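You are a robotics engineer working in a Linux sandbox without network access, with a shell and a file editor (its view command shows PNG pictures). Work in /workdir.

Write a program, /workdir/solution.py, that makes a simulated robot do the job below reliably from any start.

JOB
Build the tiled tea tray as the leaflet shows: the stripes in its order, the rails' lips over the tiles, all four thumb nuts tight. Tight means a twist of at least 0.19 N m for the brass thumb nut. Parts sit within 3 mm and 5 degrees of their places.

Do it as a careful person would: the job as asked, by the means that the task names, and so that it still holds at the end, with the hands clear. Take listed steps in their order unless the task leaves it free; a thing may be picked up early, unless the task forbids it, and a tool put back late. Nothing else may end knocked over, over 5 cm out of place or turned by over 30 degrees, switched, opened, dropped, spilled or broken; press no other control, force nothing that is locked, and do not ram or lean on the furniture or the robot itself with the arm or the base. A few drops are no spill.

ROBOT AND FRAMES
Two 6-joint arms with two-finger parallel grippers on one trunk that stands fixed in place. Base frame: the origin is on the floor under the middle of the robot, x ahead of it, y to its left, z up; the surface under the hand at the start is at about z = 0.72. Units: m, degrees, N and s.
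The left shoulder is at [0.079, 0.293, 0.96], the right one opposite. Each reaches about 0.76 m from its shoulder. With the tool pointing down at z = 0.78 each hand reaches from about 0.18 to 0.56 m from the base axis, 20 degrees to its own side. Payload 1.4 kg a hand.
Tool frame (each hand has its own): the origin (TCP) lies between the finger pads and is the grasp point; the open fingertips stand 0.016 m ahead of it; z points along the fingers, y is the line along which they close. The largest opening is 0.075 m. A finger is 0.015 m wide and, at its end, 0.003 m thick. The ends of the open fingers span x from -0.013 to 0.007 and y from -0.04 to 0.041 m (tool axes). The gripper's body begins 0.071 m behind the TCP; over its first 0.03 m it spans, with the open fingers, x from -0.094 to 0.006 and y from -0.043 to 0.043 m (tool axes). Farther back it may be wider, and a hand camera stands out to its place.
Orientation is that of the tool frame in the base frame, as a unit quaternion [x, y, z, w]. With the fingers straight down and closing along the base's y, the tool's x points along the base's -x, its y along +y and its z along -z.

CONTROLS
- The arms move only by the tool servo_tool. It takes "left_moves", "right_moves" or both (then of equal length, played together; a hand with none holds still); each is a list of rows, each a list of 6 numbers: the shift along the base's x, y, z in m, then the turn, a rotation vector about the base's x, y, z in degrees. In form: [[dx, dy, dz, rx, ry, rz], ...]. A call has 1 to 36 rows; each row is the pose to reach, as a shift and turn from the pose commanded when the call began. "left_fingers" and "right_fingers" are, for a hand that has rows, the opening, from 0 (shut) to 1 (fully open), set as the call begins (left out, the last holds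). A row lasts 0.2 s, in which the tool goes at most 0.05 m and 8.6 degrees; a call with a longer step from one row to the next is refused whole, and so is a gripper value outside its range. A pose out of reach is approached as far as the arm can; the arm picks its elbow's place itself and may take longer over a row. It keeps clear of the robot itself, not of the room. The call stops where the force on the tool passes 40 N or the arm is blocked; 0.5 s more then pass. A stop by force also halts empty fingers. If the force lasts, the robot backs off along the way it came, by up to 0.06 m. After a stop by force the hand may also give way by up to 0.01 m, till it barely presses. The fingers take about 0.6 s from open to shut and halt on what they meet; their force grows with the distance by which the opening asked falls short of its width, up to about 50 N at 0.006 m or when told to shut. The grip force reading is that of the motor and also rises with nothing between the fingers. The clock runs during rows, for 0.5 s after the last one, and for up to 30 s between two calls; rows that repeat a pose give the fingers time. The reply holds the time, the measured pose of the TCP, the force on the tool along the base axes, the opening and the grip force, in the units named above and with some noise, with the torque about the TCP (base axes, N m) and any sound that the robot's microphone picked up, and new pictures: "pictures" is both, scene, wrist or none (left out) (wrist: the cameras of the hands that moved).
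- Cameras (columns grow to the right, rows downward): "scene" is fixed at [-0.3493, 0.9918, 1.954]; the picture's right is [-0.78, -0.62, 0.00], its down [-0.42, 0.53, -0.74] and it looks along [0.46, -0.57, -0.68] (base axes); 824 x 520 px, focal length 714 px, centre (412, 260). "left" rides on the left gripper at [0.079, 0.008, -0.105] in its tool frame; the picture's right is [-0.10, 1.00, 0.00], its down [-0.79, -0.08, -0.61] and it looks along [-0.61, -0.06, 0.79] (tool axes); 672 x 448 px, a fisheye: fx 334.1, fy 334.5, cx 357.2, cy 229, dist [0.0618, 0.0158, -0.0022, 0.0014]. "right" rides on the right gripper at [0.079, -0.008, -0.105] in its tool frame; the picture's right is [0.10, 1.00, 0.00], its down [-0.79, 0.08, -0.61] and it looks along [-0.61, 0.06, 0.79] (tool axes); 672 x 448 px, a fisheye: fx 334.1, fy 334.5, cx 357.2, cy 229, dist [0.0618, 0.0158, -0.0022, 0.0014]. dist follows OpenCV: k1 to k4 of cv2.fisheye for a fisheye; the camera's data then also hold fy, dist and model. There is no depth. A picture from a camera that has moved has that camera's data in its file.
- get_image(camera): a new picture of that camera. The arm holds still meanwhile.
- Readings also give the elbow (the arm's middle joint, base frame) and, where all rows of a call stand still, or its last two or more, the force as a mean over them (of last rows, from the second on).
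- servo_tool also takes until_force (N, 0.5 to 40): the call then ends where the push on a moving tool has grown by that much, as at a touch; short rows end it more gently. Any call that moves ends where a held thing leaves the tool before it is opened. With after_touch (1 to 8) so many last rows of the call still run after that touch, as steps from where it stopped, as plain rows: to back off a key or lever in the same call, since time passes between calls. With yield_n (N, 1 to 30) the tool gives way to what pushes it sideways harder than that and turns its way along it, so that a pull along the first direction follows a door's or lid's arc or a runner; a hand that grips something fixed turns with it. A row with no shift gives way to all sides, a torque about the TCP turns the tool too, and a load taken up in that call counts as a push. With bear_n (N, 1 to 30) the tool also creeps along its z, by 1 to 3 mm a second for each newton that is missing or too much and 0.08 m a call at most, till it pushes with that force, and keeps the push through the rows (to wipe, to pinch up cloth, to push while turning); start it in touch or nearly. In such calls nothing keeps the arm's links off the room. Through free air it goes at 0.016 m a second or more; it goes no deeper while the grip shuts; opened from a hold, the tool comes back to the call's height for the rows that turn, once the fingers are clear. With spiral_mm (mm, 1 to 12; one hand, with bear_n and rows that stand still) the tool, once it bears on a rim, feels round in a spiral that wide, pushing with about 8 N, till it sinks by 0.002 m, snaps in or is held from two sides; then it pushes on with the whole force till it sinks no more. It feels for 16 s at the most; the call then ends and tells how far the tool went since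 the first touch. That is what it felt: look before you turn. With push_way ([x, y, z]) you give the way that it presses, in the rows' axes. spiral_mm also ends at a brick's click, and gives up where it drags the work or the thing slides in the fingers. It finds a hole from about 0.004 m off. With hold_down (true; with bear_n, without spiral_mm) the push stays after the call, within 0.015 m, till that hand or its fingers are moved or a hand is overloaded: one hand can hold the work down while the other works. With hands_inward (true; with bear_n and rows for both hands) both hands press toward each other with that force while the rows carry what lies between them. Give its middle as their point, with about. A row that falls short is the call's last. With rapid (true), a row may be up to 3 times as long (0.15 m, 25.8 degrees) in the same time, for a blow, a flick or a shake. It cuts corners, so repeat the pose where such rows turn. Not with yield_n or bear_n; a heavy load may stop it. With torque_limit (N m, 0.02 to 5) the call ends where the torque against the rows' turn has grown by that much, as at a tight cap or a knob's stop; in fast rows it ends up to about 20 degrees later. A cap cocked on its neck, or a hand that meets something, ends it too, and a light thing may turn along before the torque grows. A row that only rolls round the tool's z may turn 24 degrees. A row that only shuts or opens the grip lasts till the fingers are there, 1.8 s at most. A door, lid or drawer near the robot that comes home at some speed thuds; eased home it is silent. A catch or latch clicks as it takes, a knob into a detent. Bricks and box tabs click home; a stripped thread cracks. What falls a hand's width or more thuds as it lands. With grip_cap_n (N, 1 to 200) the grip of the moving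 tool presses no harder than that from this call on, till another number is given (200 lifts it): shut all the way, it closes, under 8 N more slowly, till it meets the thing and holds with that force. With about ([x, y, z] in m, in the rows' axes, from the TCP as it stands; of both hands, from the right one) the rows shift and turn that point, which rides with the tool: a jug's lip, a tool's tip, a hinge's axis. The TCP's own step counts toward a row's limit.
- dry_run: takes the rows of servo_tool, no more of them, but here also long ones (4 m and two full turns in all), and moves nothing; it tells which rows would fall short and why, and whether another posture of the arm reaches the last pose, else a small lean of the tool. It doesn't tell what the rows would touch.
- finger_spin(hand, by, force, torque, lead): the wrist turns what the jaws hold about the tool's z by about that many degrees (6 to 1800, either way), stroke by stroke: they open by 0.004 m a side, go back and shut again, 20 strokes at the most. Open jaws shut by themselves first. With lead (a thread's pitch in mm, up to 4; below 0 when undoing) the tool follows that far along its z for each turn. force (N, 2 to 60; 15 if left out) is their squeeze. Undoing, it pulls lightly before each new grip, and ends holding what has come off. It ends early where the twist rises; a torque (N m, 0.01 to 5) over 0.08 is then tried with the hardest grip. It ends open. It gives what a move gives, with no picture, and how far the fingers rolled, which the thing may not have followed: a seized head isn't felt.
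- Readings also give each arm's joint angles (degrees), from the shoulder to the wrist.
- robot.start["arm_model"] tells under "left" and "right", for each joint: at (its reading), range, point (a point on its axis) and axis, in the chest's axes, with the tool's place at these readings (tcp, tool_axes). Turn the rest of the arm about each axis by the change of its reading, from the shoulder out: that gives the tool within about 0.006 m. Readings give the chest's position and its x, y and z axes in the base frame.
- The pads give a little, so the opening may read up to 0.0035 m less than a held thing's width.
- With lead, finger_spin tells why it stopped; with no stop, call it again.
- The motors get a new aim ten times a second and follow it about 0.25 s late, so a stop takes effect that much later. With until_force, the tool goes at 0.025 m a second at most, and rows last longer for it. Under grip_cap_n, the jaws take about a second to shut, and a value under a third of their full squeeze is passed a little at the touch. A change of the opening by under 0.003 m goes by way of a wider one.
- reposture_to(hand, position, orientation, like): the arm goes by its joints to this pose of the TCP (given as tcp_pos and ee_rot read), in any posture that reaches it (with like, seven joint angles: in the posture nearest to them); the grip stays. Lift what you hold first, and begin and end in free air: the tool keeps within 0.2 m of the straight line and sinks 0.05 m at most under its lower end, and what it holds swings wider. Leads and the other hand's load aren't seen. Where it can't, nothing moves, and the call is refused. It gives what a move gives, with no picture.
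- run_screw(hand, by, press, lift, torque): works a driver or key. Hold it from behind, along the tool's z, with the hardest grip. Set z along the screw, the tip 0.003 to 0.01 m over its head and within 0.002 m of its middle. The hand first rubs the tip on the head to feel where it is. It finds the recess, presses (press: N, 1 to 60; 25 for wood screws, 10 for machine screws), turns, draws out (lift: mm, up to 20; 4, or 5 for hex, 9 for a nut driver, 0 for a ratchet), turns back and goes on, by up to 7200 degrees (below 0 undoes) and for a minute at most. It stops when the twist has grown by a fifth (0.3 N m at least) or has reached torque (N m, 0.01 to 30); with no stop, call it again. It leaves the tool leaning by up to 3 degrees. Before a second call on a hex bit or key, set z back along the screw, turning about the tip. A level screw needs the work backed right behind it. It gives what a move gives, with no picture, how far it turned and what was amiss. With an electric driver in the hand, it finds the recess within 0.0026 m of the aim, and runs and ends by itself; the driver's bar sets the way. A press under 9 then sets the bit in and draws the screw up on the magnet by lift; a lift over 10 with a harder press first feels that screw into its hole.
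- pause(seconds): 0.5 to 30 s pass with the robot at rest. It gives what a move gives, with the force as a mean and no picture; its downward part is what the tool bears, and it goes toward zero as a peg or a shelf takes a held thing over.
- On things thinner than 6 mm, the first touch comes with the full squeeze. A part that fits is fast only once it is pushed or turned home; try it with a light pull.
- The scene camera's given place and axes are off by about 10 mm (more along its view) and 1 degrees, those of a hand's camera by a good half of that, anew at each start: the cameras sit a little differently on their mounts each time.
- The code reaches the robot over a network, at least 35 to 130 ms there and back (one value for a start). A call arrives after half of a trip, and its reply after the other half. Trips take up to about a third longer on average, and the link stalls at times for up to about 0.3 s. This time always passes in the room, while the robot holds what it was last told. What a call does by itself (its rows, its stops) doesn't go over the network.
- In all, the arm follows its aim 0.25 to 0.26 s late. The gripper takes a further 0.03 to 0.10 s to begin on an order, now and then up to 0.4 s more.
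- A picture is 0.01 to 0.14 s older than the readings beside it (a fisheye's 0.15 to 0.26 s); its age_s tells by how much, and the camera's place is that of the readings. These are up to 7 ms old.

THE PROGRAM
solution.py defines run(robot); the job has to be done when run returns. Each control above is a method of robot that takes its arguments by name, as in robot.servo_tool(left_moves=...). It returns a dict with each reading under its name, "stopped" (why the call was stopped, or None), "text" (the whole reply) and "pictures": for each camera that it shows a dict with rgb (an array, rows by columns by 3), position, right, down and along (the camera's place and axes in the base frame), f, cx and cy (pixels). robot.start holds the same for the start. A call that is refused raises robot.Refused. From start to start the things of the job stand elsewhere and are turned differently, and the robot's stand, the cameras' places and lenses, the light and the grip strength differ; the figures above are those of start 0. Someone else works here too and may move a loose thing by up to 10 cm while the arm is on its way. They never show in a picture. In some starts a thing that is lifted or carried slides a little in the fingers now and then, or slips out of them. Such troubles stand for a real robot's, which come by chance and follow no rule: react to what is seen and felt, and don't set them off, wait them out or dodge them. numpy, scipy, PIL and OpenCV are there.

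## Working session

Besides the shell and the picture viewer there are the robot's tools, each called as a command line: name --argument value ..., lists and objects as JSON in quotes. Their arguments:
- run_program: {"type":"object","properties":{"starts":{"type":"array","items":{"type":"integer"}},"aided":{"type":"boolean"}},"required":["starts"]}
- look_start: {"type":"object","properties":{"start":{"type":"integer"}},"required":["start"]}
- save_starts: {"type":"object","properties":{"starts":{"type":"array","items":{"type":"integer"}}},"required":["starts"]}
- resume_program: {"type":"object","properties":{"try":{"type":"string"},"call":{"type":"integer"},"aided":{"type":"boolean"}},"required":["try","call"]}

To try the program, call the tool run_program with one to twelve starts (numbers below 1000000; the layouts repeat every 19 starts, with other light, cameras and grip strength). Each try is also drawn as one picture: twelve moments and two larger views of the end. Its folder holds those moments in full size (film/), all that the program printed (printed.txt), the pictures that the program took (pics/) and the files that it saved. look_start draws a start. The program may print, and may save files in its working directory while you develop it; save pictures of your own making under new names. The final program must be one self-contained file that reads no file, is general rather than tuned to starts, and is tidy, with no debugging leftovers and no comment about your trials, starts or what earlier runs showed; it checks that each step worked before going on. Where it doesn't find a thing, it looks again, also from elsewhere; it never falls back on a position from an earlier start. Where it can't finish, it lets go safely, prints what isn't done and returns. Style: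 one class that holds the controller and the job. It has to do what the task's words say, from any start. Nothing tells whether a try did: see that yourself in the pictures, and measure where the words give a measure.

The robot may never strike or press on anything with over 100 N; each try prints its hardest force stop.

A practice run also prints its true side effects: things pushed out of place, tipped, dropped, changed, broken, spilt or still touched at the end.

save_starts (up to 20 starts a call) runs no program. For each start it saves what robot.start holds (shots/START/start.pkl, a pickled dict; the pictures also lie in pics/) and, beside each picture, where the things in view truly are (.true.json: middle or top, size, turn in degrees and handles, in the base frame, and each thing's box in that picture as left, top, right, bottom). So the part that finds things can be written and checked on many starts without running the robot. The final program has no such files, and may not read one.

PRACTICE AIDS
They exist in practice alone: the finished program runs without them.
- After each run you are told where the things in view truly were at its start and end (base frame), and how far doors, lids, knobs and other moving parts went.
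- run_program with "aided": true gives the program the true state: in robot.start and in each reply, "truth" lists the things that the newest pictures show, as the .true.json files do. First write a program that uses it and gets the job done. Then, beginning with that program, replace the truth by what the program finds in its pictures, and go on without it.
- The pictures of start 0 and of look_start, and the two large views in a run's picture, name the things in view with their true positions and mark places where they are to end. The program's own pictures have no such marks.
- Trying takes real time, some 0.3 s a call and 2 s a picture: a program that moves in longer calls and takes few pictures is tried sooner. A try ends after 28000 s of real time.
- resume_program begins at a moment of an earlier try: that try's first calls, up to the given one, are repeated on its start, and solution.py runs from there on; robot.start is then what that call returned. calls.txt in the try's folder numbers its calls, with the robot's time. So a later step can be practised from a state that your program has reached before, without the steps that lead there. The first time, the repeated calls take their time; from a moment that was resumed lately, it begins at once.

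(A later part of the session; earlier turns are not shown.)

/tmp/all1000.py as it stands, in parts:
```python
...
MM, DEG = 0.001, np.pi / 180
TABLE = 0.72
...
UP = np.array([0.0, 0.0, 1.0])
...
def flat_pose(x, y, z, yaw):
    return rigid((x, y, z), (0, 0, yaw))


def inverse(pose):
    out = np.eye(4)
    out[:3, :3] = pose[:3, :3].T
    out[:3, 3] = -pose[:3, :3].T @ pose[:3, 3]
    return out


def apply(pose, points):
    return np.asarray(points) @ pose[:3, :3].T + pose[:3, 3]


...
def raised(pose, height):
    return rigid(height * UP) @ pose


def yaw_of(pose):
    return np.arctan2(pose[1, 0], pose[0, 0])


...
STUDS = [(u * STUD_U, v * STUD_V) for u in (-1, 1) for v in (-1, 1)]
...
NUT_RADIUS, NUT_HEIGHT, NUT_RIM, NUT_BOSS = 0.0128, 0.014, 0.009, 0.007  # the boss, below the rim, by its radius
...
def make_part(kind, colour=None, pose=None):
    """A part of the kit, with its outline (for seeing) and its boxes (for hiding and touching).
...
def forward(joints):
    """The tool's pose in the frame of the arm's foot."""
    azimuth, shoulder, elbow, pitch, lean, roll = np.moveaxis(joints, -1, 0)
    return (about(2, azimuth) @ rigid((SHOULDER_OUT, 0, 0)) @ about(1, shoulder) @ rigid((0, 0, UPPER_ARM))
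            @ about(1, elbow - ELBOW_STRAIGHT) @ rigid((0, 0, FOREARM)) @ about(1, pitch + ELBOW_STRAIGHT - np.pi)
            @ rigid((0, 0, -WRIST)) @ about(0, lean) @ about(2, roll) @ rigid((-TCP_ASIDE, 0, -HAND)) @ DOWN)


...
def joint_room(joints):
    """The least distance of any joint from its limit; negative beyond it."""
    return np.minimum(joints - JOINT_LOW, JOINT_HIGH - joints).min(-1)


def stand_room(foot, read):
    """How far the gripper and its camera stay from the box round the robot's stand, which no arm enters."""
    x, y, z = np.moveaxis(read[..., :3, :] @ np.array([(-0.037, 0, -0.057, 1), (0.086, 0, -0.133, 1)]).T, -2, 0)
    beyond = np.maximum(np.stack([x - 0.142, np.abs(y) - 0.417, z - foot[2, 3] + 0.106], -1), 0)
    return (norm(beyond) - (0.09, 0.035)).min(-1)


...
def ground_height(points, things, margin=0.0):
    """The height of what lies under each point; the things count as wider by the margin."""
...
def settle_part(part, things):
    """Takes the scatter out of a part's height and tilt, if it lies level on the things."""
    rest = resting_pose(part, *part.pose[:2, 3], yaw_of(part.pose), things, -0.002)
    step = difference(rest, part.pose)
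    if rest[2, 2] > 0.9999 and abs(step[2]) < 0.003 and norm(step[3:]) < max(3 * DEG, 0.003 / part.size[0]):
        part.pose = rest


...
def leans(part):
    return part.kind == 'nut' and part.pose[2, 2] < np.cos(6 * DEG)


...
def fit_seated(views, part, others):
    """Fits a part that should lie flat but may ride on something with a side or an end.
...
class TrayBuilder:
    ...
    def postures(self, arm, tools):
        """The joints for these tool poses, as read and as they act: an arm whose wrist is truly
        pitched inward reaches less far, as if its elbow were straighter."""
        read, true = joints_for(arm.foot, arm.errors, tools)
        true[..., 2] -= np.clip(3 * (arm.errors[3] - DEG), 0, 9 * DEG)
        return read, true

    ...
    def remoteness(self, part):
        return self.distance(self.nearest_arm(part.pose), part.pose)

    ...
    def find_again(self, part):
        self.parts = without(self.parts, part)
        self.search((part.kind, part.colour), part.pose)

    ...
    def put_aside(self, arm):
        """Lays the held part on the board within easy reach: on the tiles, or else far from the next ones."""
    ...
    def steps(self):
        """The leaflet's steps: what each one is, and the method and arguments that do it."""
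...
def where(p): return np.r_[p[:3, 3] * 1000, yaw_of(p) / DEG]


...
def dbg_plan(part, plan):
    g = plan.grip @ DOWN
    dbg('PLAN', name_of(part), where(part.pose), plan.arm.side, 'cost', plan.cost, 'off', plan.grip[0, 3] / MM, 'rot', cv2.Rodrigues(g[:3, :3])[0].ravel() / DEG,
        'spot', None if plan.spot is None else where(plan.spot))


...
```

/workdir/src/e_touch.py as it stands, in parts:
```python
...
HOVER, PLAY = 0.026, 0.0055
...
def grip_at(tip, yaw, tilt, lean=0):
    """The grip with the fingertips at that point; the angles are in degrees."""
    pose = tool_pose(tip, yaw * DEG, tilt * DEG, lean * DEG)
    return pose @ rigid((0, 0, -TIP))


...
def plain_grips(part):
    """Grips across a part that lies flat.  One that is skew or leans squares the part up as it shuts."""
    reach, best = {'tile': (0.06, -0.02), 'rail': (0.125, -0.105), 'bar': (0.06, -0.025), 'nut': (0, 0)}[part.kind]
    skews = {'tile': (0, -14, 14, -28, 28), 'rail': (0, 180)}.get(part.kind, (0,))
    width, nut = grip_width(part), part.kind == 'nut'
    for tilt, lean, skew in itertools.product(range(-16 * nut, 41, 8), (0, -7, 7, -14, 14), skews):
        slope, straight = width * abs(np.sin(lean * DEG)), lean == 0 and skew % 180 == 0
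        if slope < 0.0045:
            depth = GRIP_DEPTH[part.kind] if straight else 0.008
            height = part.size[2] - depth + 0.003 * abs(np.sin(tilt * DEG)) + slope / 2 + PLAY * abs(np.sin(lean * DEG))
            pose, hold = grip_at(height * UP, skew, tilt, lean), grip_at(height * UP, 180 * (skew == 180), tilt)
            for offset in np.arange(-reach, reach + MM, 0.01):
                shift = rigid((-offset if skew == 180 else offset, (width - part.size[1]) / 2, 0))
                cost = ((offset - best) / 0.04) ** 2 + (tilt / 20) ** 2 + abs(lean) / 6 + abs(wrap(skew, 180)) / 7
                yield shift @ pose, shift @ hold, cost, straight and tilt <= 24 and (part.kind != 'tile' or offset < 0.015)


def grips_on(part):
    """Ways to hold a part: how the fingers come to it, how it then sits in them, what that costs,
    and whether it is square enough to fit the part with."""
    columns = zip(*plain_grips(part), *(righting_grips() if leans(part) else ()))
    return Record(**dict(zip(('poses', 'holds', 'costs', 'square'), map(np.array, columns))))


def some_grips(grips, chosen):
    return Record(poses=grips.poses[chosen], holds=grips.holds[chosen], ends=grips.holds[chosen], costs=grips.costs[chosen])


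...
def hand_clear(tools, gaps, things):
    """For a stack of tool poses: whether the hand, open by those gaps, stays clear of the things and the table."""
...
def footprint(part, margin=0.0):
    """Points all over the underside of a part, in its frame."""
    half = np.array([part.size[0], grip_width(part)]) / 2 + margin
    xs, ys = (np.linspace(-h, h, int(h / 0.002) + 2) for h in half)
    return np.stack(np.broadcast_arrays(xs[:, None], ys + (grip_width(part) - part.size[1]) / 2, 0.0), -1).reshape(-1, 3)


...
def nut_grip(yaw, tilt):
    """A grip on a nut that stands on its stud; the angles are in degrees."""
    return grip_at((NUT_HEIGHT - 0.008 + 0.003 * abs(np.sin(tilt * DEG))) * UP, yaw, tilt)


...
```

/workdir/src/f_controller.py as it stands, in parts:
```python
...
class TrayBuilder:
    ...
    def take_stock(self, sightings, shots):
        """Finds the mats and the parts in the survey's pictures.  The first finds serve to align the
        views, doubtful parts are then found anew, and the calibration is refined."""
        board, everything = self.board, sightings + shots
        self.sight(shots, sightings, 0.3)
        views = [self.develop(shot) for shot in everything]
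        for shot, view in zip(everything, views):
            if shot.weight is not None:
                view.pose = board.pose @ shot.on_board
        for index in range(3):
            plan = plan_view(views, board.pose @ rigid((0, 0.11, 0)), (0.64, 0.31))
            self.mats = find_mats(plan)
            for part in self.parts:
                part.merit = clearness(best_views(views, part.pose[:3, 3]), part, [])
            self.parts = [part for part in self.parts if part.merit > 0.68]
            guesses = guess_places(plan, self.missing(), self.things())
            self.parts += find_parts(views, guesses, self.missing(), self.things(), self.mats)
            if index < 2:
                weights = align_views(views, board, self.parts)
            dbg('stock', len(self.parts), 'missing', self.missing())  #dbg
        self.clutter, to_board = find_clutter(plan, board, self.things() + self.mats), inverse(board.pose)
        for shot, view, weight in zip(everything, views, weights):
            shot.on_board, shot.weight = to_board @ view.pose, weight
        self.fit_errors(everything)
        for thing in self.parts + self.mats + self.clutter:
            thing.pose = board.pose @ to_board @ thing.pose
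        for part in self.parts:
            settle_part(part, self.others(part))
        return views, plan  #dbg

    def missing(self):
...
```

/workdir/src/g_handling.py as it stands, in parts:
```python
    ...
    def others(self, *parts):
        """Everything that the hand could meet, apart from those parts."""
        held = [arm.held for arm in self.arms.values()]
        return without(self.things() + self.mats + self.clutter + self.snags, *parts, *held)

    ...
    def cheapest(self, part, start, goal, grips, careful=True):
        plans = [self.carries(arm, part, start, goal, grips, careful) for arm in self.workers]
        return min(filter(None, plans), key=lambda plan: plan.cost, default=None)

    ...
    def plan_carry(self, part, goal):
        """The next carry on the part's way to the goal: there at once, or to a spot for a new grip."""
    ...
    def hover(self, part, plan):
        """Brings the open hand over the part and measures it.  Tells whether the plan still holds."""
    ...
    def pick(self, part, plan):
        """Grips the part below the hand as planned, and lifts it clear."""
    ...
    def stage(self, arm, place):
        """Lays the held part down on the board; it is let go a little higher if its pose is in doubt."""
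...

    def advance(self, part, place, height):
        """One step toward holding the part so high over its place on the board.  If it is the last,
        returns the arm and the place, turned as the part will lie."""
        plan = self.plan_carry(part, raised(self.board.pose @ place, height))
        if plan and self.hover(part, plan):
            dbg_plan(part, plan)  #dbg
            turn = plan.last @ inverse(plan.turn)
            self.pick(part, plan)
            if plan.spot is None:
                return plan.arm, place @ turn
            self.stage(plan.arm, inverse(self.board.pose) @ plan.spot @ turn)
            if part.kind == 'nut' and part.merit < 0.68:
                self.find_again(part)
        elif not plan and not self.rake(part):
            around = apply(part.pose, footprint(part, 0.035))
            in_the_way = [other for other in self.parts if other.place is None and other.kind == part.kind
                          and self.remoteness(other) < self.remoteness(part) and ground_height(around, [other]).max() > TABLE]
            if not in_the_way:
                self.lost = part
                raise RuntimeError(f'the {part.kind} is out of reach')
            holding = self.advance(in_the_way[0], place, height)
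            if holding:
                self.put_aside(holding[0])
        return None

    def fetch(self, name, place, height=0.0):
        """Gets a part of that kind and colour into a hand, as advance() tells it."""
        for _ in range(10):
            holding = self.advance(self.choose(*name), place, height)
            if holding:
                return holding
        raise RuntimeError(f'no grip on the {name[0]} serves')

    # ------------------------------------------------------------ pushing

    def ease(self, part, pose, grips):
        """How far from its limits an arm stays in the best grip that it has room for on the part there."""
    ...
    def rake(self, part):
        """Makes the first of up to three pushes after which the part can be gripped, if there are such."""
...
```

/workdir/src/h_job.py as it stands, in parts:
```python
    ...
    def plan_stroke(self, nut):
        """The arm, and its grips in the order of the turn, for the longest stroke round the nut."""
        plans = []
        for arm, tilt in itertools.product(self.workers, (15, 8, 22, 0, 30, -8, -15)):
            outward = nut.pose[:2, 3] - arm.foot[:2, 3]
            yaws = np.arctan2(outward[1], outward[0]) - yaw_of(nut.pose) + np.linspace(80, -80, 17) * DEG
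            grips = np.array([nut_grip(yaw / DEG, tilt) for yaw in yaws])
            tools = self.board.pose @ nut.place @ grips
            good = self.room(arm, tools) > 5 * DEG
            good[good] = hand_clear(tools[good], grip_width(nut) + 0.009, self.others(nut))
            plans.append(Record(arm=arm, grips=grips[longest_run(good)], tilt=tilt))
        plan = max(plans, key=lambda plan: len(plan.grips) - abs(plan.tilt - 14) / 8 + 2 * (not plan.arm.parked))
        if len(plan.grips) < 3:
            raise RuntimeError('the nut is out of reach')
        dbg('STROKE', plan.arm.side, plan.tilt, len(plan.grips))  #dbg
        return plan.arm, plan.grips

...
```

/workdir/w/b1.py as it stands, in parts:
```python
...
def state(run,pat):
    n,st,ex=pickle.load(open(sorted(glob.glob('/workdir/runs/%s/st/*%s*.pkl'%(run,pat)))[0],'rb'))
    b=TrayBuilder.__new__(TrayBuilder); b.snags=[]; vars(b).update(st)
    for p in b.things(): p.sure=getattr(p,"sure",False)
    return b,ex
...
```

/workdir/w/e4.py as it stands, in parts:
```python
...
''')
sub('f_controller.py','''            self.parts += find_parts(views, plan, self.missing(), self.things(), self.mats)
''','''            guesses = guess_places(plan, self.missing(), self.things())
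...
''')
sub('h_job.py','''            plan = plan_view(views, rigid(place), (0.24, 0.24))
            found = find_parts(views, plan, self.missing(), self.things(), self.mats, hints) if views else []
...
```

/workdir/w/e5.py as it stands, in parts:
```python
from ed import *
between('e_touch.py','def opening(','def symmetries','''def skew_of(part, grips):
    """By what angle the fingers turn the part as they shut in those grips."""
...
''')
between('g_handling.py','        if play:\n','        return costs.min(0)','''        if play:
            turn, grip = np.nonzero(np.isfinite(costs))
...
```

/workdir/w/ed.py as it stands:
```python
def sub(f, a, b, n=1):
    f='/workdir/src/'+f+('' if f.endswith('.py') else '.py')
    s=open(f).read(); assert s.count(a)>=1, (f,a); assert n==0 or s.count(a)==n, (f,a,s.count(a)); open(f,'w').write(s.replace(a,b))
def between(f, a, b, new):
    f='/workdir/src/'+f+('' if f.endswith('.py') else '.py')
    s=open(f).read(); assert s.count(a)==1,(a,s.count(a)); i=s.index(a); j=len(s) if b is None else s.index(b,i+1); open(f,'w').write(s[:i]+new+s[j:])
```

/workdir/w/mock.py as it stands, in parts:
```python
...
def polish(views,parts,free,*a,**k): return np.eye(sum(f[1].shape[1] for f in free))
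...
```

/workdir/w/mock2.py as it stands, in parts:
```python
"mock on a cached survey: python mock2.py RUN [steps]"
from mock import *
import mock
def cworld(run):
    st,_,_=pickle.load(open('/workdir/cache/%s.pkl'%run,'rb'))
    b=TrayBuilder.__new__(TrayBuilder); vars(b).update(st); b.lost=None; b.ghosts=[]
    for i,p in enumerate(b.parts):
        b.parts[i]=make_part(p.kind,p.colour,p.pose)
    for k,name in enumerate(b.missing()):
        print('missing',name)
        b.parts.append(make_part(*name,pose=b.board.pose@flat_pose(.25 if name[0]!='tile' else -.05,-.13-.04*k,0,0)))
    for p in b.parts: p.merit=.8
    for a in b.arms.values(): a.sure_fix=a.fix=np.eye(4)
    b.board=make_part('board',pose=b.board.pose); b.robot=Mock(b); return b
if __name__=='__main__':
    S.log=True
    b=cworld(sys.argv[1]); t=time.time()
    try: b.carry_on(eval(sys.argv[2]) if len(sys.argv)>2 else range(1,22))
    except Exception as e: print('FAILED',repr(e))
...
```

```bash
cd /workdir/w; cat > e6.py <<'E'
from ed import *
between('g_handling.py','    def advance(','    def fetch(','''    def advance(self, part, place, height):
        """One step toward holding the part so high over its place on the board.  If it is the last,
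        returns the arm and the place, turned as the part will lie."""
        plan = self.plan_carry(part, raised(self.board.pose @ place, height))
        if plan is None:
            self.make_reachable(part)
        elif self.hover(part, plan):
            dbg_plan(part, plan)  #dbg
            turn = plan.last @ inverse(plan.turn)
            self.pick(part, plan)
            if plan.spot is None:
                return plan.arm, place @ turn
            self.stage(plan.arm, inverse(self.board.pose) @ plan.spot @ turn)
            if part.kind == 'nut' and part.merit < 0.68:
                self.find_again(part)
        return None

    def make_reachable(self, part):
        """Rakes a part that no hand can grip, or else takes a nearer neighbour out of the way."""
        if self.rake(part):
            return
        around = apply(part.pose, footprint(part, 0.035))
        neighbours = [other for other in self.parts if other.place is None and other.kind == part.kind
                      and self.remoteness(other) < self.remoteness(part) and ground_height(around, [other]).max() > TABLE]
        if not neighbours:
            self.lost = part
            raise RuntimeError(f'the {part.kind} is out of reach')
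        other = neighbours[0]
        plan = self.cheapest(other, other.pose, raised(other.pose, HOVER), some_grips(grips_on(other), slice(None)))
        if plan is None:
            self.make_reachable(other)
        elif self.hover(other, plan):
            self.pick(other, plan)
            self.put_aside(plan.arm)

''')
sub('g_handling.py','''        for _ in range(10):
            holding''','''        for _ in range(14):
            holding''')
E
python e6.py; cat > s1.py <<'E'
from v import *
from b1 import state
import lib,time
b,_=state('017_start115','step10')
print('board',where(b.board.pose),[ (a.side,a.foot[:3,3]) for a in b.workers])
for t in b.mats+b.clutter: print(t.kind,np.round(apply(inverse(b.board.pose)@t.pose,t.boxes.reshape(-1,3))[:,:2].min(0)*1000),np.round(apply(inverse(b.board.pose)@t.pose,t.boxes.reshape(-1,3))[:,:2].max(0)*1000))
for u,v in STUDS:
    P=b.board.pose@flat_pose(u,v,.039,0); print('stud',u,v,where(P))
    for arm in b.workers:
        out=P[:2,3]-arm.foot[:2,3]; h=np.arctan2(out[1],out[0])-yaw_of(P)
        if u>0 and v<0:
          for tilt in (-30,-22,-15,-8,0,8,15):
            tools=P@np.array([nut_grip(h/DEG+y,tilt) for y in range(-110,111,10)])
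            read,true=b.postures(arm,tools)
            print(arm.side,'%3d'%tilt,'joint',np.round(np.minimum(joint_room(read),joint_room(true))/DEG).astype(int))
            print('        stand',np.round(stand_room(arm.foot,arm.foot@forward(read))*1000).astype(int))
E
OMP_NUM_THREADS=1 python s1.py
```

```text
board [ 368.4  -351.13  720.   -130.72] [('right', array([ 0.06, -0.3 ,  0.96]))]
mat [-425. -113.] [-193.  189.]
mat [ 195. -113.] [433. 229.]
clutter [-640.  -68.] [-484.  418.]
clutter [-334.  292.] [-26. 418.]
clutter [ 28. 294.] [130. 418.]
stud -0.153 -0.0825 [ 405.67 -181.35  759.   -130.72]
stud -0.153 0.0825 [ 530.74 -288.98  759.   -130.72]
stud 0.153 -0.0825 [ 206.07 -413.29  759.   -130.72]
right -30 joint [-1  5 11 16 21 25 29 31 29 27 26 26 26 27 28 31 29 26 21 16 11  5 -1]
        stand [-52 -42 -33 -24 -16  -8   0   6  13  18  22  26  29  31  31  31  30  28  23  17   9  -1 -12]
right -22 joint [-3  2  7 11 15 19 22 25 27 29 30 30 30 29 28 25 23 19 16 11  7  2 -3]
        stand [-55 -45 -37 -28 -20 -13  -6   1   7  12  16  19  22  24  24  24  23  21  17  11   4  -5 -15]
right -15 joint [-5 -1  3  7 11 14 17 19 21 22 23 23 23 22 21 19 17 14 11  8  4  0 -4]
        stand [-57 -49 -40 -32 -25 -17 -11  -5   1   5   9  13  15  17  17  17  16  14  11   5  -1  -9 -18]
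right  -8 joint [-5 -2  1  4  7  9 11 13 14 15 16 16 16 16 15 13 11  9  7  4  1 -2 -5]
        stand [-59 -51 -44 -36 -29 -22 -16 -11  -6  -1   2   5   7   9   9   9   9   7   3  -1  -7 -13 -21]
right   0 joint [-5 -3 -1  1  2  4  5  6  7  8  8  8  8  8  7  6  5  4  3  1 -1 -2 -4]
        stand [-60 -53 -46 -40 -34 -28 -23 -18 -14 -10  -7  -4  -2  -1   0   0  -1  -3  -5  -9 -14 -19 -25]
right   8 joint [-3 -2 -2 -2 -1 -1  0  0  0  0  0  0  0  0  0  0  0  0 -1 -1 -1 -2 -2]
        stand [-57 -52 -47 -42 -38 -33 -29 -25 -21 -18 -16 -14 -12 -11 -11 -11 -12 -13 -15 -17 -21 -25 -29]
right  15 joint [-1 -1 -2 -3 -3 -4 -5 -6 -6 -6 -7 -7 -6 -6 -6 -5 -5 -4 -3 -2 -1  0  0]
        stand [-51 -49 -46 -42 -39 -36 -33 -31 -28 -26 -24 -23 -21 -21 -20 -21 -21 -22 -23 -25 -27 -30 -33]
stud 0.153 0.0825 [ 331.13 -520.92  759.   -130.72]
```

```bash
cd /workdir/w; cat b2.py | head -20; sed -i 's/b.lost=None; b.ghosts=\[\]/b.lost=None; b.ghosts=[]; b.snags=[]/' mock2.py; sed -n 1,70p mock.py | cut -c1-200; ls ../cache
```

```text
from lib import *
from b1 import state
for run in sys.argv[1:]:
    b,(sightings,shots)=state(run,'shots')
    b.board=make_part('board',pose=b.board.pose); b.lost=None
    views,plan=b.take_stock(sightings,shots)
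    pickle.dump((vars(b),views,plan),open('/workdir/cache/%s.pkl'%run,'wb'))
    print(run,'missing',b.missing(),[(name_of(p),np.round(where(p.pose)).astype(int).tolist(),round(p.merit,2)) for p in b.parts if p.colour=='beige' or p.merit<.6],flush=True)
"kinematic stand-in: checks control flow and planning only.  python w/mock.py world.pkl [steps] [quiet]"
from lib import *
import lib
G=vars(lib)
class Mock:
    class Refused(Exception): pass
    def __init__(s,b): s.b=b; s.cmd={k:a.command for k,a in b.arms.items()}; s.gap={k:a.gap for k,a in b.arms.items()}; s.t=0; s.n=0; s.pics=0
    def reply(s,text='',pic=None,stopped=None):
        r=dict(stopped=stopped,text=text,t=s.t,pictures={})
        for k,P in s.cmd.items():
            v=cv2.Rodrigues(P[:3,:3])[0].ravel(); a=norm(v)
            r[k+'_tcp_pos']=P[:3,3]; r[k+'_ee_rot']=np.r_[unit(v)*np.sin(a/2),np.cos(a/2)]; r[k+'_finger_gap']=s.gap[k]; r[k+'_force']=[0,0,0]; r[k+'_moment']=[0,0,.4*(.02<s.gap[k]<.026)]; r[k+'_finge
            if pic: r['pictures'][k]=dict(rgb=np.full((448,672,3),128,np.uint8),f=334.,fy=334.,cx=336,cy=224,dist=[.06,.015,0,0])
        s.n+=1; s.pics+=bool(pic); S.calls=s.n; S.t=s.t
        return r
    def servo_tool(s,**k):
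        stopped=None
        for side in SIDES:
            rows=k.get(side+'_moves')
            if rows is None: continue
            assert 0<len(rows)<=36
            P0=prev=s.cmd[side]; m=3 if k.get('rapid') else 1
            for row in rows:
                P=nudged(P0,np.array(row)*np.repeat([1,DEG],3)); d=difference(P,prev); prev=P
                if norm(d[:3])>.05*m or norm(d[3:])>8.6*DEG*m: raise s.Refused('step %s'%mmdeg(d))
                arm=s.b.arms[side]
                if joint_room(backward(inverse(arm.foot)@P))<-8.1*DEG: print('OOR row')
                tool=true_tool(arm.foot,arm.errors,P)
                if CHECK and not arm.held and not hand_clear((arm.fix@tool)[None],min(s.gap[side],k.get(side+'_fingers',1)*.075)+.003*(s.gap[side]>.01),[t for t in s.b.others() if t.kind!='nut' and t.
            s.cmd[side]=P; s.t+=.2*len(rows)+.6
            if side+'_fingers' in k:
                g=k[side+'_fingers']*.075; tool=true_tool(arm.foot,arm.errors,P); tip=apply(arm.fix@tool,(0,0,TIP-.002))
                if side+'_fingers' in k and len(rows)>2: tip0=apply(arm.fix@true_tool(arm.foot,arm.errors,P0),(0,0,TIP-.002))
                else: tip0=tip
                for p in s.b.parts:
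                    q=apply(inverse(p.pose),tip0)
                    if abs(q[0])<p.size[0]/2 and abs(q[1])<.006 and 0<q[2]<p.size[2] and s.gap[side]>grip_width(p)-.002:
                        g=max(g,grip_width(p)-.0007)
                        if k.get('torque_limit') and p.kind=='nut':
                            z=(s.b.board.pose@p.place)[2,3]; p.pose=raised(p.pose,-min(.0006,p.pose[2,3]-z))
                            if p.pose[2,3]-z<1e-4: stopped='torque'
                s.gap[side]=g
            elif k.get('torque_limit'): stopped='torque'
        return s.reply(pic=k.get('pictures'),stopped=stopped)
CHECK=os.environ.get('CHECK')
def fit_loose(views,part,*a,**k): return .8
def polish(views,parts,free,*a,**k): return np.eye(sum(f[1].shape[1] for f in free))
G.update(clearness=lambda *a:.8,fit_loose=fit_loose,fit_seated=lambda *a:.8,register=lambda *a:.8,polish=polish,shift_to_edges=lambda *a,**k:None,measure=lambda *a:None,dbg_look=lambda *a:None,dbg_ser
def _again(self,part): part.pose=resting_pose(part,*part.pose[:2,3],yaw_of(part.pose),self.others(part))
TrayBuilder.find_again=_again
def world(path):
    st=pickle.load(open(path,'rb')); st=st[1] if isinstance(st,tuple) else st
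    b=TrayBuilder.__new__(TrayBuilder); vars(b).update(st); b.lost=None; b.ghosts=[]
    for i,p in enumerate(b.parts):
        b.parts[i]=make_part(p.kind,p.colour,p.pose); b.parts[i].place=getattr(p,'place',None)
    for a in b.arms.values(): a.sure_fix=a.fix=np.eye(4)
    b.board=make_part('board',pose=b.board.pose); b.robot=Mock(b); return b
if __name__=='__main__':
    S.log=True
    b=world(sys.argv[1]); t=time.time()
    try: b.carry_on(eval(sys.argv[2]) if len(sys.argv)>2 else range(1,22))
    finally: print('calls',b.robot.n,'pics',b.robot.pics,'sim',b.robot.t,'cpu',time.time()-t)
012_start59.pkl
012_start67.pkl
014_start76.pkl
014_start78.pkl
014_start91.pkl
015_start100.pkl
015_start101.pkl
015_start102.pkl
015_start103.pkl
015_start104.pkl
015_start105.pkl
015_start106.pkl
015_start95.pkl
015_start96.pkl
015_start97.pkl
015_start98.pkl
015_start99.pkl
```

```bash
cd /workdir/w; export OMP_NUM_THREADS=1; python - <<'E'
from ed import *
sub('e_touch.py','range(-16 * nut, 41, 8)','range(-32 * nut, 41, 8)')
sub('h_job.py','(15, 8, 22, 0, 30, -8, -15)','(15, 8, 22, 0, 30, -8, -15, -22, -30)')
E
sed -i 's/b.lost=None; b.ghosts=\[\]$/b.lost=None; b.ghosts=[]; b.snags=[]/' mock.py; sed -i 's/b.lost=None$/b.lost=None; b.parts=[]/' b2.py
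(python b2.py 017_start115 > /tmp/o1; python mock2.py 017_start115 2>&1 | grep -E "STEP|RAKE|TROUBLE|STROKE|FAIL|calls|Error|nut \[|line" | grep -v line_up | cut -c1-170 >> /tmp/o1) & (python mock2.py 015_start96 2>&1 | grep -E "RAKE|TROUBLE|STROKE|FAIL|calls|Error|nut \[" | cut -c1-170 > /tmp/o2); wait; cat /tmp/o1 | grep -v STEP; cat /tmp/o2
```

```text
017_start115 missing [] [('tile-beige', [559, -81, 728, -41], 0.95), ('tile-beige', [654, -209, 728, -41], 0.79), ('nut', [-8, -605, 726, -3], np.float64(0.5))]
  60  105.4 RAKE tile-black [616.5 -15.6 728.0 -41.4] merit 11.57 [597.6 1.0 728.0 -41.4]
 137  248.8 RAKE tile-white [707.5 -149.1 728.0 -41.5] merit 8.35 [644.6 -93.5 728.0 -41.5] [640.5 -98.5 728.0 -35.8]
 142  261.4 RAKE tile-white [644.6 -93.5 728.0 -41.5] merit 11.75 [639.8 -99.6 728.0 -34.6]
 155  289.2 RAKE tile-grey [734.0 -119.1 728.0 -41.3] merit 9.02 [720.2 -144.5 728.0 -15.6]
 241  477.4 TROUBLE the rail is not seated
 259  518.8 TROUBLE the rail is not seated
 277  560.2 TROUBLE the rail is not seated
 295  601.6 TROUBLE the rail is not seated
 313  643.0 TROUBLE the rail is not seated
 331  684.4 TROUBLE the rail is not seated
 349  725.8 TROUBLE the rail is not seated
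 367  767.2 TROUBLE the rail is not seated
 385  808.6 TROUBLE the rail is not seated
 403  850.0 TROUBLE the rail is not seated
FAILED RuntimeError('the rail is not seated')
calls 403 pics 223 sim 850.0000000000027 cpu 206.06045985221863
  60  106.4 RAKE tile-black [624.7 -36.0 728.0 -42.9] merit 11.57 [606.3 -18.9 728.0 -42.9]
 137  250.0 RAKE tile-white [710.8 -172.3 728.0 -43.5] merit 8.35 [706.6 -177.1 728.0 -37.8] [640.2 -125.6 728.0 -37.8]
 142  260.0 RAKE tile-white [706.6 -177.1 728.0 -37.8] merit 10.56 [640.2 -125.6 728.0 -37.8]
 155  288.6 RAKE tile-grey [738.7 -143.2 728.0 -43.5] merit 8.93 [723.9 -168.1 728.0 -17.7]
 241  477.2 TROUBLE the rail is not seated
 259  518.6 TROUBLE the rail is not seated
 277  560.0 TROUBLE the rail is not seated
 295  601.4 TROUBLE the rail is not seated
 313  642.8 TROUBLE the rail is not seated
 331  684.2 TROUBLE the rail is not seated
 349  725.6 TROUBLE the rail is not seated
 367  767.0 TROUBLE the rail is not seated
 385  808.4 TROUBLE the rail is not seated
 403  849.8 TROUBLE the rail is not seated
FAILED RuntimeError('the rail is not seated')
calls 403 pics 223 sim 849.8000000000029 cpu 230.934011220932
```

```bash
cd /workdir/w; export OMP_NUM_THREADS=1; python - <<'E'
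from ed import *
sub('f_controller.py','''            settle_part(part, self.others(part))
''','''            settle_part(part, self.others(part))
            part.merit *= not leans(part)
''')
s=open('mock.py').read()
s=s.replace("fit_seated=lambda *a:.8","fit_seated=fit_seated").replace("def polish(","def fit_seated(views,part,others):\n    if part.kind!='tile': part.pose=others[0].pose@part.place\n    return .8\ndef polish(")
open('mock.py','w').write(s)
E
(python mock2.py 017_start115 2>&1 | grep -E "TROUBLE|STROKE|FAIL|calls|Error|nut \[|rail \[|bar \[" | cut -c1-170 > /tmp/o1) & (python mock2.py 015_start96 2>&1 | grep -E "TROUBLE|STROKE|FAIL|calls|Error|nut \[" | cut -c1-170 > /tmp/o2); wait; cat /tmp/o1 /tmp/o2
```

```text
 217  421.0 PLAN rail [264.9 -562.2 728.0 -41.5] right cost 1.50 off -75.00 rot [0.0 0.0 0.0] spot [393.9 -378.1 740.0 -101.5]
 226  440.8 PLAN rail [393.9 -378.2 740.0 -101.5] right cost 2.23 off 85.00 rot [0.0 -0.0 180.0] spot None
 242  480.8 PLAN rail [226.4 -605.7 728.0 -41.5] right cost 0.42 off -105.00 rot [0.0 0.0 0.0] spot None
 258  523.2 PLAN bar [237.7 -698.8 728.0 -41.5] right cost 0.24 off -20.00 rot [0.0 0.0 0.0] spot None
 274  564.0 PLAN bar [196.5 -745.4 728.0 -41.5] right cost 0.07 off -20.00 rot [0.0 0.0 0.0] spot None
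 290  602.6 PLAN nut [15.2 -562.9 720.0 -2.6] right cost 0.07 off 0.00 rot [0.0 0.0 0.0] spot None
 300  621.0 STROKE right 15 17
 335  715.0 PLAN nut [-8.1 -604.9 726.2 -3.5] right cost 1.60 off 5.08 rot [0.0 24.0 0.0] spot [367.7 -355.0 740.0 -131.5]
 343  731.2 PLAN nut [367.7 -355.0 740.0 3.5] right cost 0.13 off 0.00 rot [0.0 0.0 0.0] spot None
 353  747.2 STROKE right 15 17
 388  841.4 PLAN nut [132.6 -606.0 728.0 -2.6] right cost 0.66 off 4.41 rot [0.0 16.0 0.0] spot None
 398  858.2 TROUBLE the nut is out of reach
 400  861.0 TROUBLE the nut is out of reach
 402  863.2 TROUBLE the nut is out of reach
 404  865.4 TROUBLE the nut is out of reach
 406  867.6 TROUBLE the nut is out of reach
 408  869.8 TROUBLE the nut is out of reach
 410  872.0 TROUBLE the nut is out of reach
 412  874.2 TROUBLE the nut is out of reach
 414  876.4 TROUBLE the nut is out of reach
 416  878.6 TROUBLE the nut is out of reach
FAILED RuntimeError('the nut is out of reach')
calls 416 pics 208 sim 878.6000000000012 cpu 190.1069164276123
 290  603.6 PLAN nut [98.3 -458.6 720.0 -133.4] right cost 2.81 off 6.51 rot [6.9 24.0 1.5] spot [364.6 -366.4 740.0 -133.4]
 298  619.2 PLAN nut [364.6 -366.3 740.0 -58.4] right cost 0.00 off 0.00 rot [0.0 0.0 0.0] spot None
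 308  635.2 STROKE right 15 17
 343  731.4 PLAN nut [6.3 -561.6 720.0 0.6] right cost 0.18 off 0.00 rot [0.0 0.0 0.0] spot None
 353  750.2 STROKE right 15 17
 388  844.2 PLAN nut [121.6 -608.6 728.0 0.5] right cost 0.66 off 4.41 rot [0.0 16.0 0.0] spot None
 398  861.0 TROUBLE the nut is out of reach
 400  863.8 TROUBLE the nut is out of reach
 402  866.0 TROUBLE the nut is out of reach
 404  868.2 TROUBLE the nut is out of reach
 406  870.4 TROUBLE the nut is out of reach
 408  872.6 TROUBLE the nut is out of reach
 410  874.8 TROUBLE the nut is out of reach
 412  877.0 TROUBLE the nut is out of reach
 414  879.2 TROUBLE the nut is out of reach
 416  881.4 TROUBLE the nut is out of reach
FAILED RuntimeError('the nut is out of reach')
calls 416 pics 208 sim 881.4000000000019 cpu 190.57105040550232
```

```bash
cd /workdir/w; export OMP_NUM_THREADS=1; grep -n "FINGER_" ../src/c_vision.py | head -8; cat > s2.py <<'E'
from mock2 import *
for run in sys.argv[1:]:
    b=cworld(run); b.parts=[]
    for name,step,*a in b.steps():
        if 'rail' in name or 'bar' in name: b.parts.append(make_part(a[0],pose=b.board.pose@a[1]))
    u,v=.153,-.0825; arm=b.workers[0]
    P=b.board.pose@flat_pose(u,v,.039,0); print('stud',u,v,where(P))
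    out=P[:2,3]-arm.foot[:2,3]; h=np.arctan2(out[1],out[0])-yaw_of(P); print('outward in board frame',h/DEG)
    for lean in (0,-10,10):
      for tilt in (-30,-22,-15,-8,0,8):
        tools=P@np.array([grip_at((NUT_HEIGHT - 0.008 + 0.003 * abs(np.sin(tilt * DEG))) * UP,h/DEG+y,tilt,lean) for y in range(-110,111,10)])
        room=b.room(arm,tools); clear=hand_clear(tools,.0346,b.others())
        print('%3d %3d'%(lean,tilt),' '.join(('%3d'%(r/DEG) if c else '  x') if r>0 else '  .' for r,c in zip(room,clear)))
E
python s2.py 017_start115 015_start96
```

```text
4:FINGER_Z = np.array([-68, -50, -40, -30, -20, -10, -5, 0, 4, 8, 12, 16]) * MM
5:FINGER_THICKNESS = np.array([31, 23.7, 19.6, 15.45, 11.25, 7.25, 6.5, 5.6, 4.9, 4.2, 3.5, 2.7]) * MM
6:FINGER_BACK = -np.array([80, 65, 56.5, 47.4, 38.6, 29.7, 25.1, 20.7, 16.9, 12.2, 7.7, 3.2]) * MM
7:FINGER_FRONT, TIP = 0.006, 0.016
64:    front = np.full_like(FINGER_Z, FINGER_FRONT)
65:    hulls = [[(x, y, z) for x in (-0.09, FINGER_FRONT) for y in np.linspace(-0.05, 0.05, 9)
68:        hulls.append(np.vstack([np.c_[x, side * (gap / 2 + y), FINGER_Z] for x, y in
69:                                ((front, 0 * front), (FINGER_BACK, 0 * front), (front, FINGER_THICKNESS))]))
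stud 0.153 -0.0825 [ 204.55 -414.98  759.   -131.47]
outward in board frame 92.96869013290944
  0 -30   .   .   .   .   .   .   .   x   x   x   x  18   x   x   x   x  22  20  16  11   4   .   .
  0 -22   .   .   .   .   .   .   .   .   x   x  10  13   x   x   x   x   x  14  11   6   0   .   .
  0 -15   .   .   .   .   .   .   .   .   .   x   5   7   x   x   x   x  10   9   6   1   .   .   .
  0  -8   .   .   .   .   .   .   .   .   .   .   .   1   3   x   x   x   4   2   0   .   .   .   .
  0   0   .   .   .   .   .   .   .   .   .   .   .   .   .   .   .   .   .   .   .   .   .   .   .
  0   8   .   .   .   .   .   .   .   .   .   .   .   .   .   .   .   .   .   .   .   .   .   .   .
-10 -30   .   .   .   .   .   .   x   x   x   x   x  20   x   x   x   x  21  18  13   7   .   .   .
-10 -22   .   .   .   .   .   .   .   x   x   x  13  15   x   x   x  17  15  12   7   1   .   .   .
-10 -15   .   .   .   .   .   .   .   .   x   x   8  10   x   x   x  11   9   6   2   .   .   .   .
-10  -8   .   .   .   .   .   .   .   .   .   1   3   5   x   x   x   5   3   0   .   .   .   .   .
-10   0   .   .   .   .   .   .   .   .   .   .   .   .   .   .   .   .   .   .   .   .   .   .   .
-10   8   .   .   .   .   .   .   .   .   .   .   .   .   .   .   .   .   .   .   .   .   .   .   .
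 10 -30   .   .   .   .   .   .   .   .   x   x   x  16   x   x   x   x   x  21  19  14   9   1   .
 10 -22   .   .   .   .   .   .   .   .   .   x   x  11   x   x   x   x   x  16  14  11   6   .   .
 10 -15   .   .   .   .   .   .   .   .   .   .   2   5   8   x   x   x   x   x   9   6   2   .   .
 10  -8   .   .   .   .   .   .   .   .   .   .   .   .   1   x   x   x   x   x   4   2   .   .   .
 10   0   .   .   .   .   .   .   .   .   .   .   .   .   .   .   .   .   .   .   .   .   .   .   .
 10   8   .   .   .   .   .   .   .   .   .   .   .   .   .   .   .   .   .   .   .   .   .   .   .
missing ('nut', None)
stud 0.153 -0.0825 [ 199.49 -420.78  759.   -133.42]
outward in board frame 92.53053808064028
  0 -30   .   .   .   .   .   .   .   x   x   x   x  18   x   x   x   x  22  20  16  11   4   .   .
  0 -22   .   .   .   .   .   .   .   .   x   x  10  12   x   x   x   x   x  14  11   6   0   .   .
  0 -15   .   .   .   .   .   .   .   .   .   x   4   7   x   x   x   x  10   9   6   1   .   .   .
  0  -8   .   .   .   .   .   .   .   .   .   .   .   1   3   x   x   x   4   2   0   .   .   .   .
  0   0   .   .   .   .   .   .   .   .   .   .   .   .   .   .   .   .   .   .   .   .   .   .   .
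  0   8   .   .   .   .   .   .   .   .   .   .   .   .   .   .   .   .   .   .   .   .   .   .   .
-10 -30   .   .   .   .   .   .   x   x   x   x   x  20   x   x   x   x  21  18  13   7   0   .   .
-10 -22   .   .   .   .   .   .   .   x   x   x  13  15   x   x   x  17  15  12   8   2   .   .   .
-10 -15   .   .   .   .   .   .   .   .   x   x   8  10   x   x   x  11   9   6   2   .   .   .   .
-10  -8   .   .   .   .   .   .   .   .   .   1   3   5   x   x   x   5   3   0   .   .   .   .   .
-10   0   .   .   .   .   .   .   .   .   .   .   .   .   .   .   .   .   .   .   .   .   .   .   .
-10   8   .   .   .   .   .   .   .   .   .   .   .   .   .   .   .   .   .   .   .   .   .   .   .
 10 -30   .   .   .   .   .   .   .   .   x   x   x  16   x   x   x   x   x  21  19  14   9   2   .
 10 -22   .   .   .   .   .   .   .   .   .   x   x  11   x   x   x   x   x  16  14  11   6   .   .
 10 -15   .   .   .   .   .   .   .   .   .   .   2   5   8   x   x   x   x   x   9   6   2   .   .
 10  -8   .   .   .   .   .   .   .   .   .   .   .   .   1   x   x   x   x   x   4   2   .   .   .
 10   0   .   .   .   .   .   .   .   .   .   .   .   .   .   .   .   .   .   .   .   .   .   .   .
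 10   8   .   .   .   .   .   .   .   .   .   .   .   .   .   .   .   .   .   .   .   .   .   .   .
```

```bash
cd /workdir; for f in runs/01[457]_start*/log.txt; do s=$(grep STROKE $f | awk '{printf "%s/%s/%s ", substr($4,1,1),$5,$6}' | cut -c1-60); [ -n "$s" ] && echo "$(echo $f | cut -d/ -f2) L$(( $(echo $f | sed 's/.*start\([0-9]*\).*/\1/') % 19 )) $s"; done
```

```text
014_start76 L0 l/15/17 r/15/17 
014_start78 L2 l/15/17 r/15/17 
014_start79 L3 l/15/17 r/15/17 
014_start80 L4 l/8/17 r/15/17 
014_start82 L6 l/15/17 r/15/17 
014_start90 L14 l/15/17 r/15/17 
015_start100 L5 l/15/17 l/15/17 r/15/17 r/15/17 l/15/17 l/15/17 
015_start101 L6 l/15/17 l/15/17 r/15/17 r/15/17 l/15/17 l/15/17 
015_start105 L10 l/15/17 l/15/17 l/15/17 l/22/16 l/22/16 l/22/16 
015_start98 L3 l/15/17 l/15/17 r/15/17 
017_start108 L13 l/15/17 l/15/17 r/15/17 r/15/17 
017_start109 L14 l/15/17 l/15/17 r/15/17 r/15/17 
017_start110 L15 l/15/17 l/22/15 r/15/17 r/15/17 
017_start111 L16 r/15/17 l/22/11 r/15/17 
017_start112 L17 l/15/17 l/15/17 r/15/17 
017_start116 L2 l/15/17 
017_start118 L4 l/8/17 l/15/17 r/8/17 r/15/17 
```

```bash
cd /workdir; ls src; wc -l src/*
```

```text
a_geometry.py
b_kit.py
c_vision.py
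d_arm.py
e_search.py
e_touch.py
f_controller.py
g_handling.py
h_job.py
z_dev.py
    92 src/a_geometry.py
   104 src/b_kit.py
   369 src/c_vision.py
   122 src/d_arm.py
   527 src/e_search.py
   206 src/e_touch.py
   315 src/f_controller.py
   380 src/g_handling.py
   437 src/h_job.py
   109 src/z_dev.py
  2661 total
```

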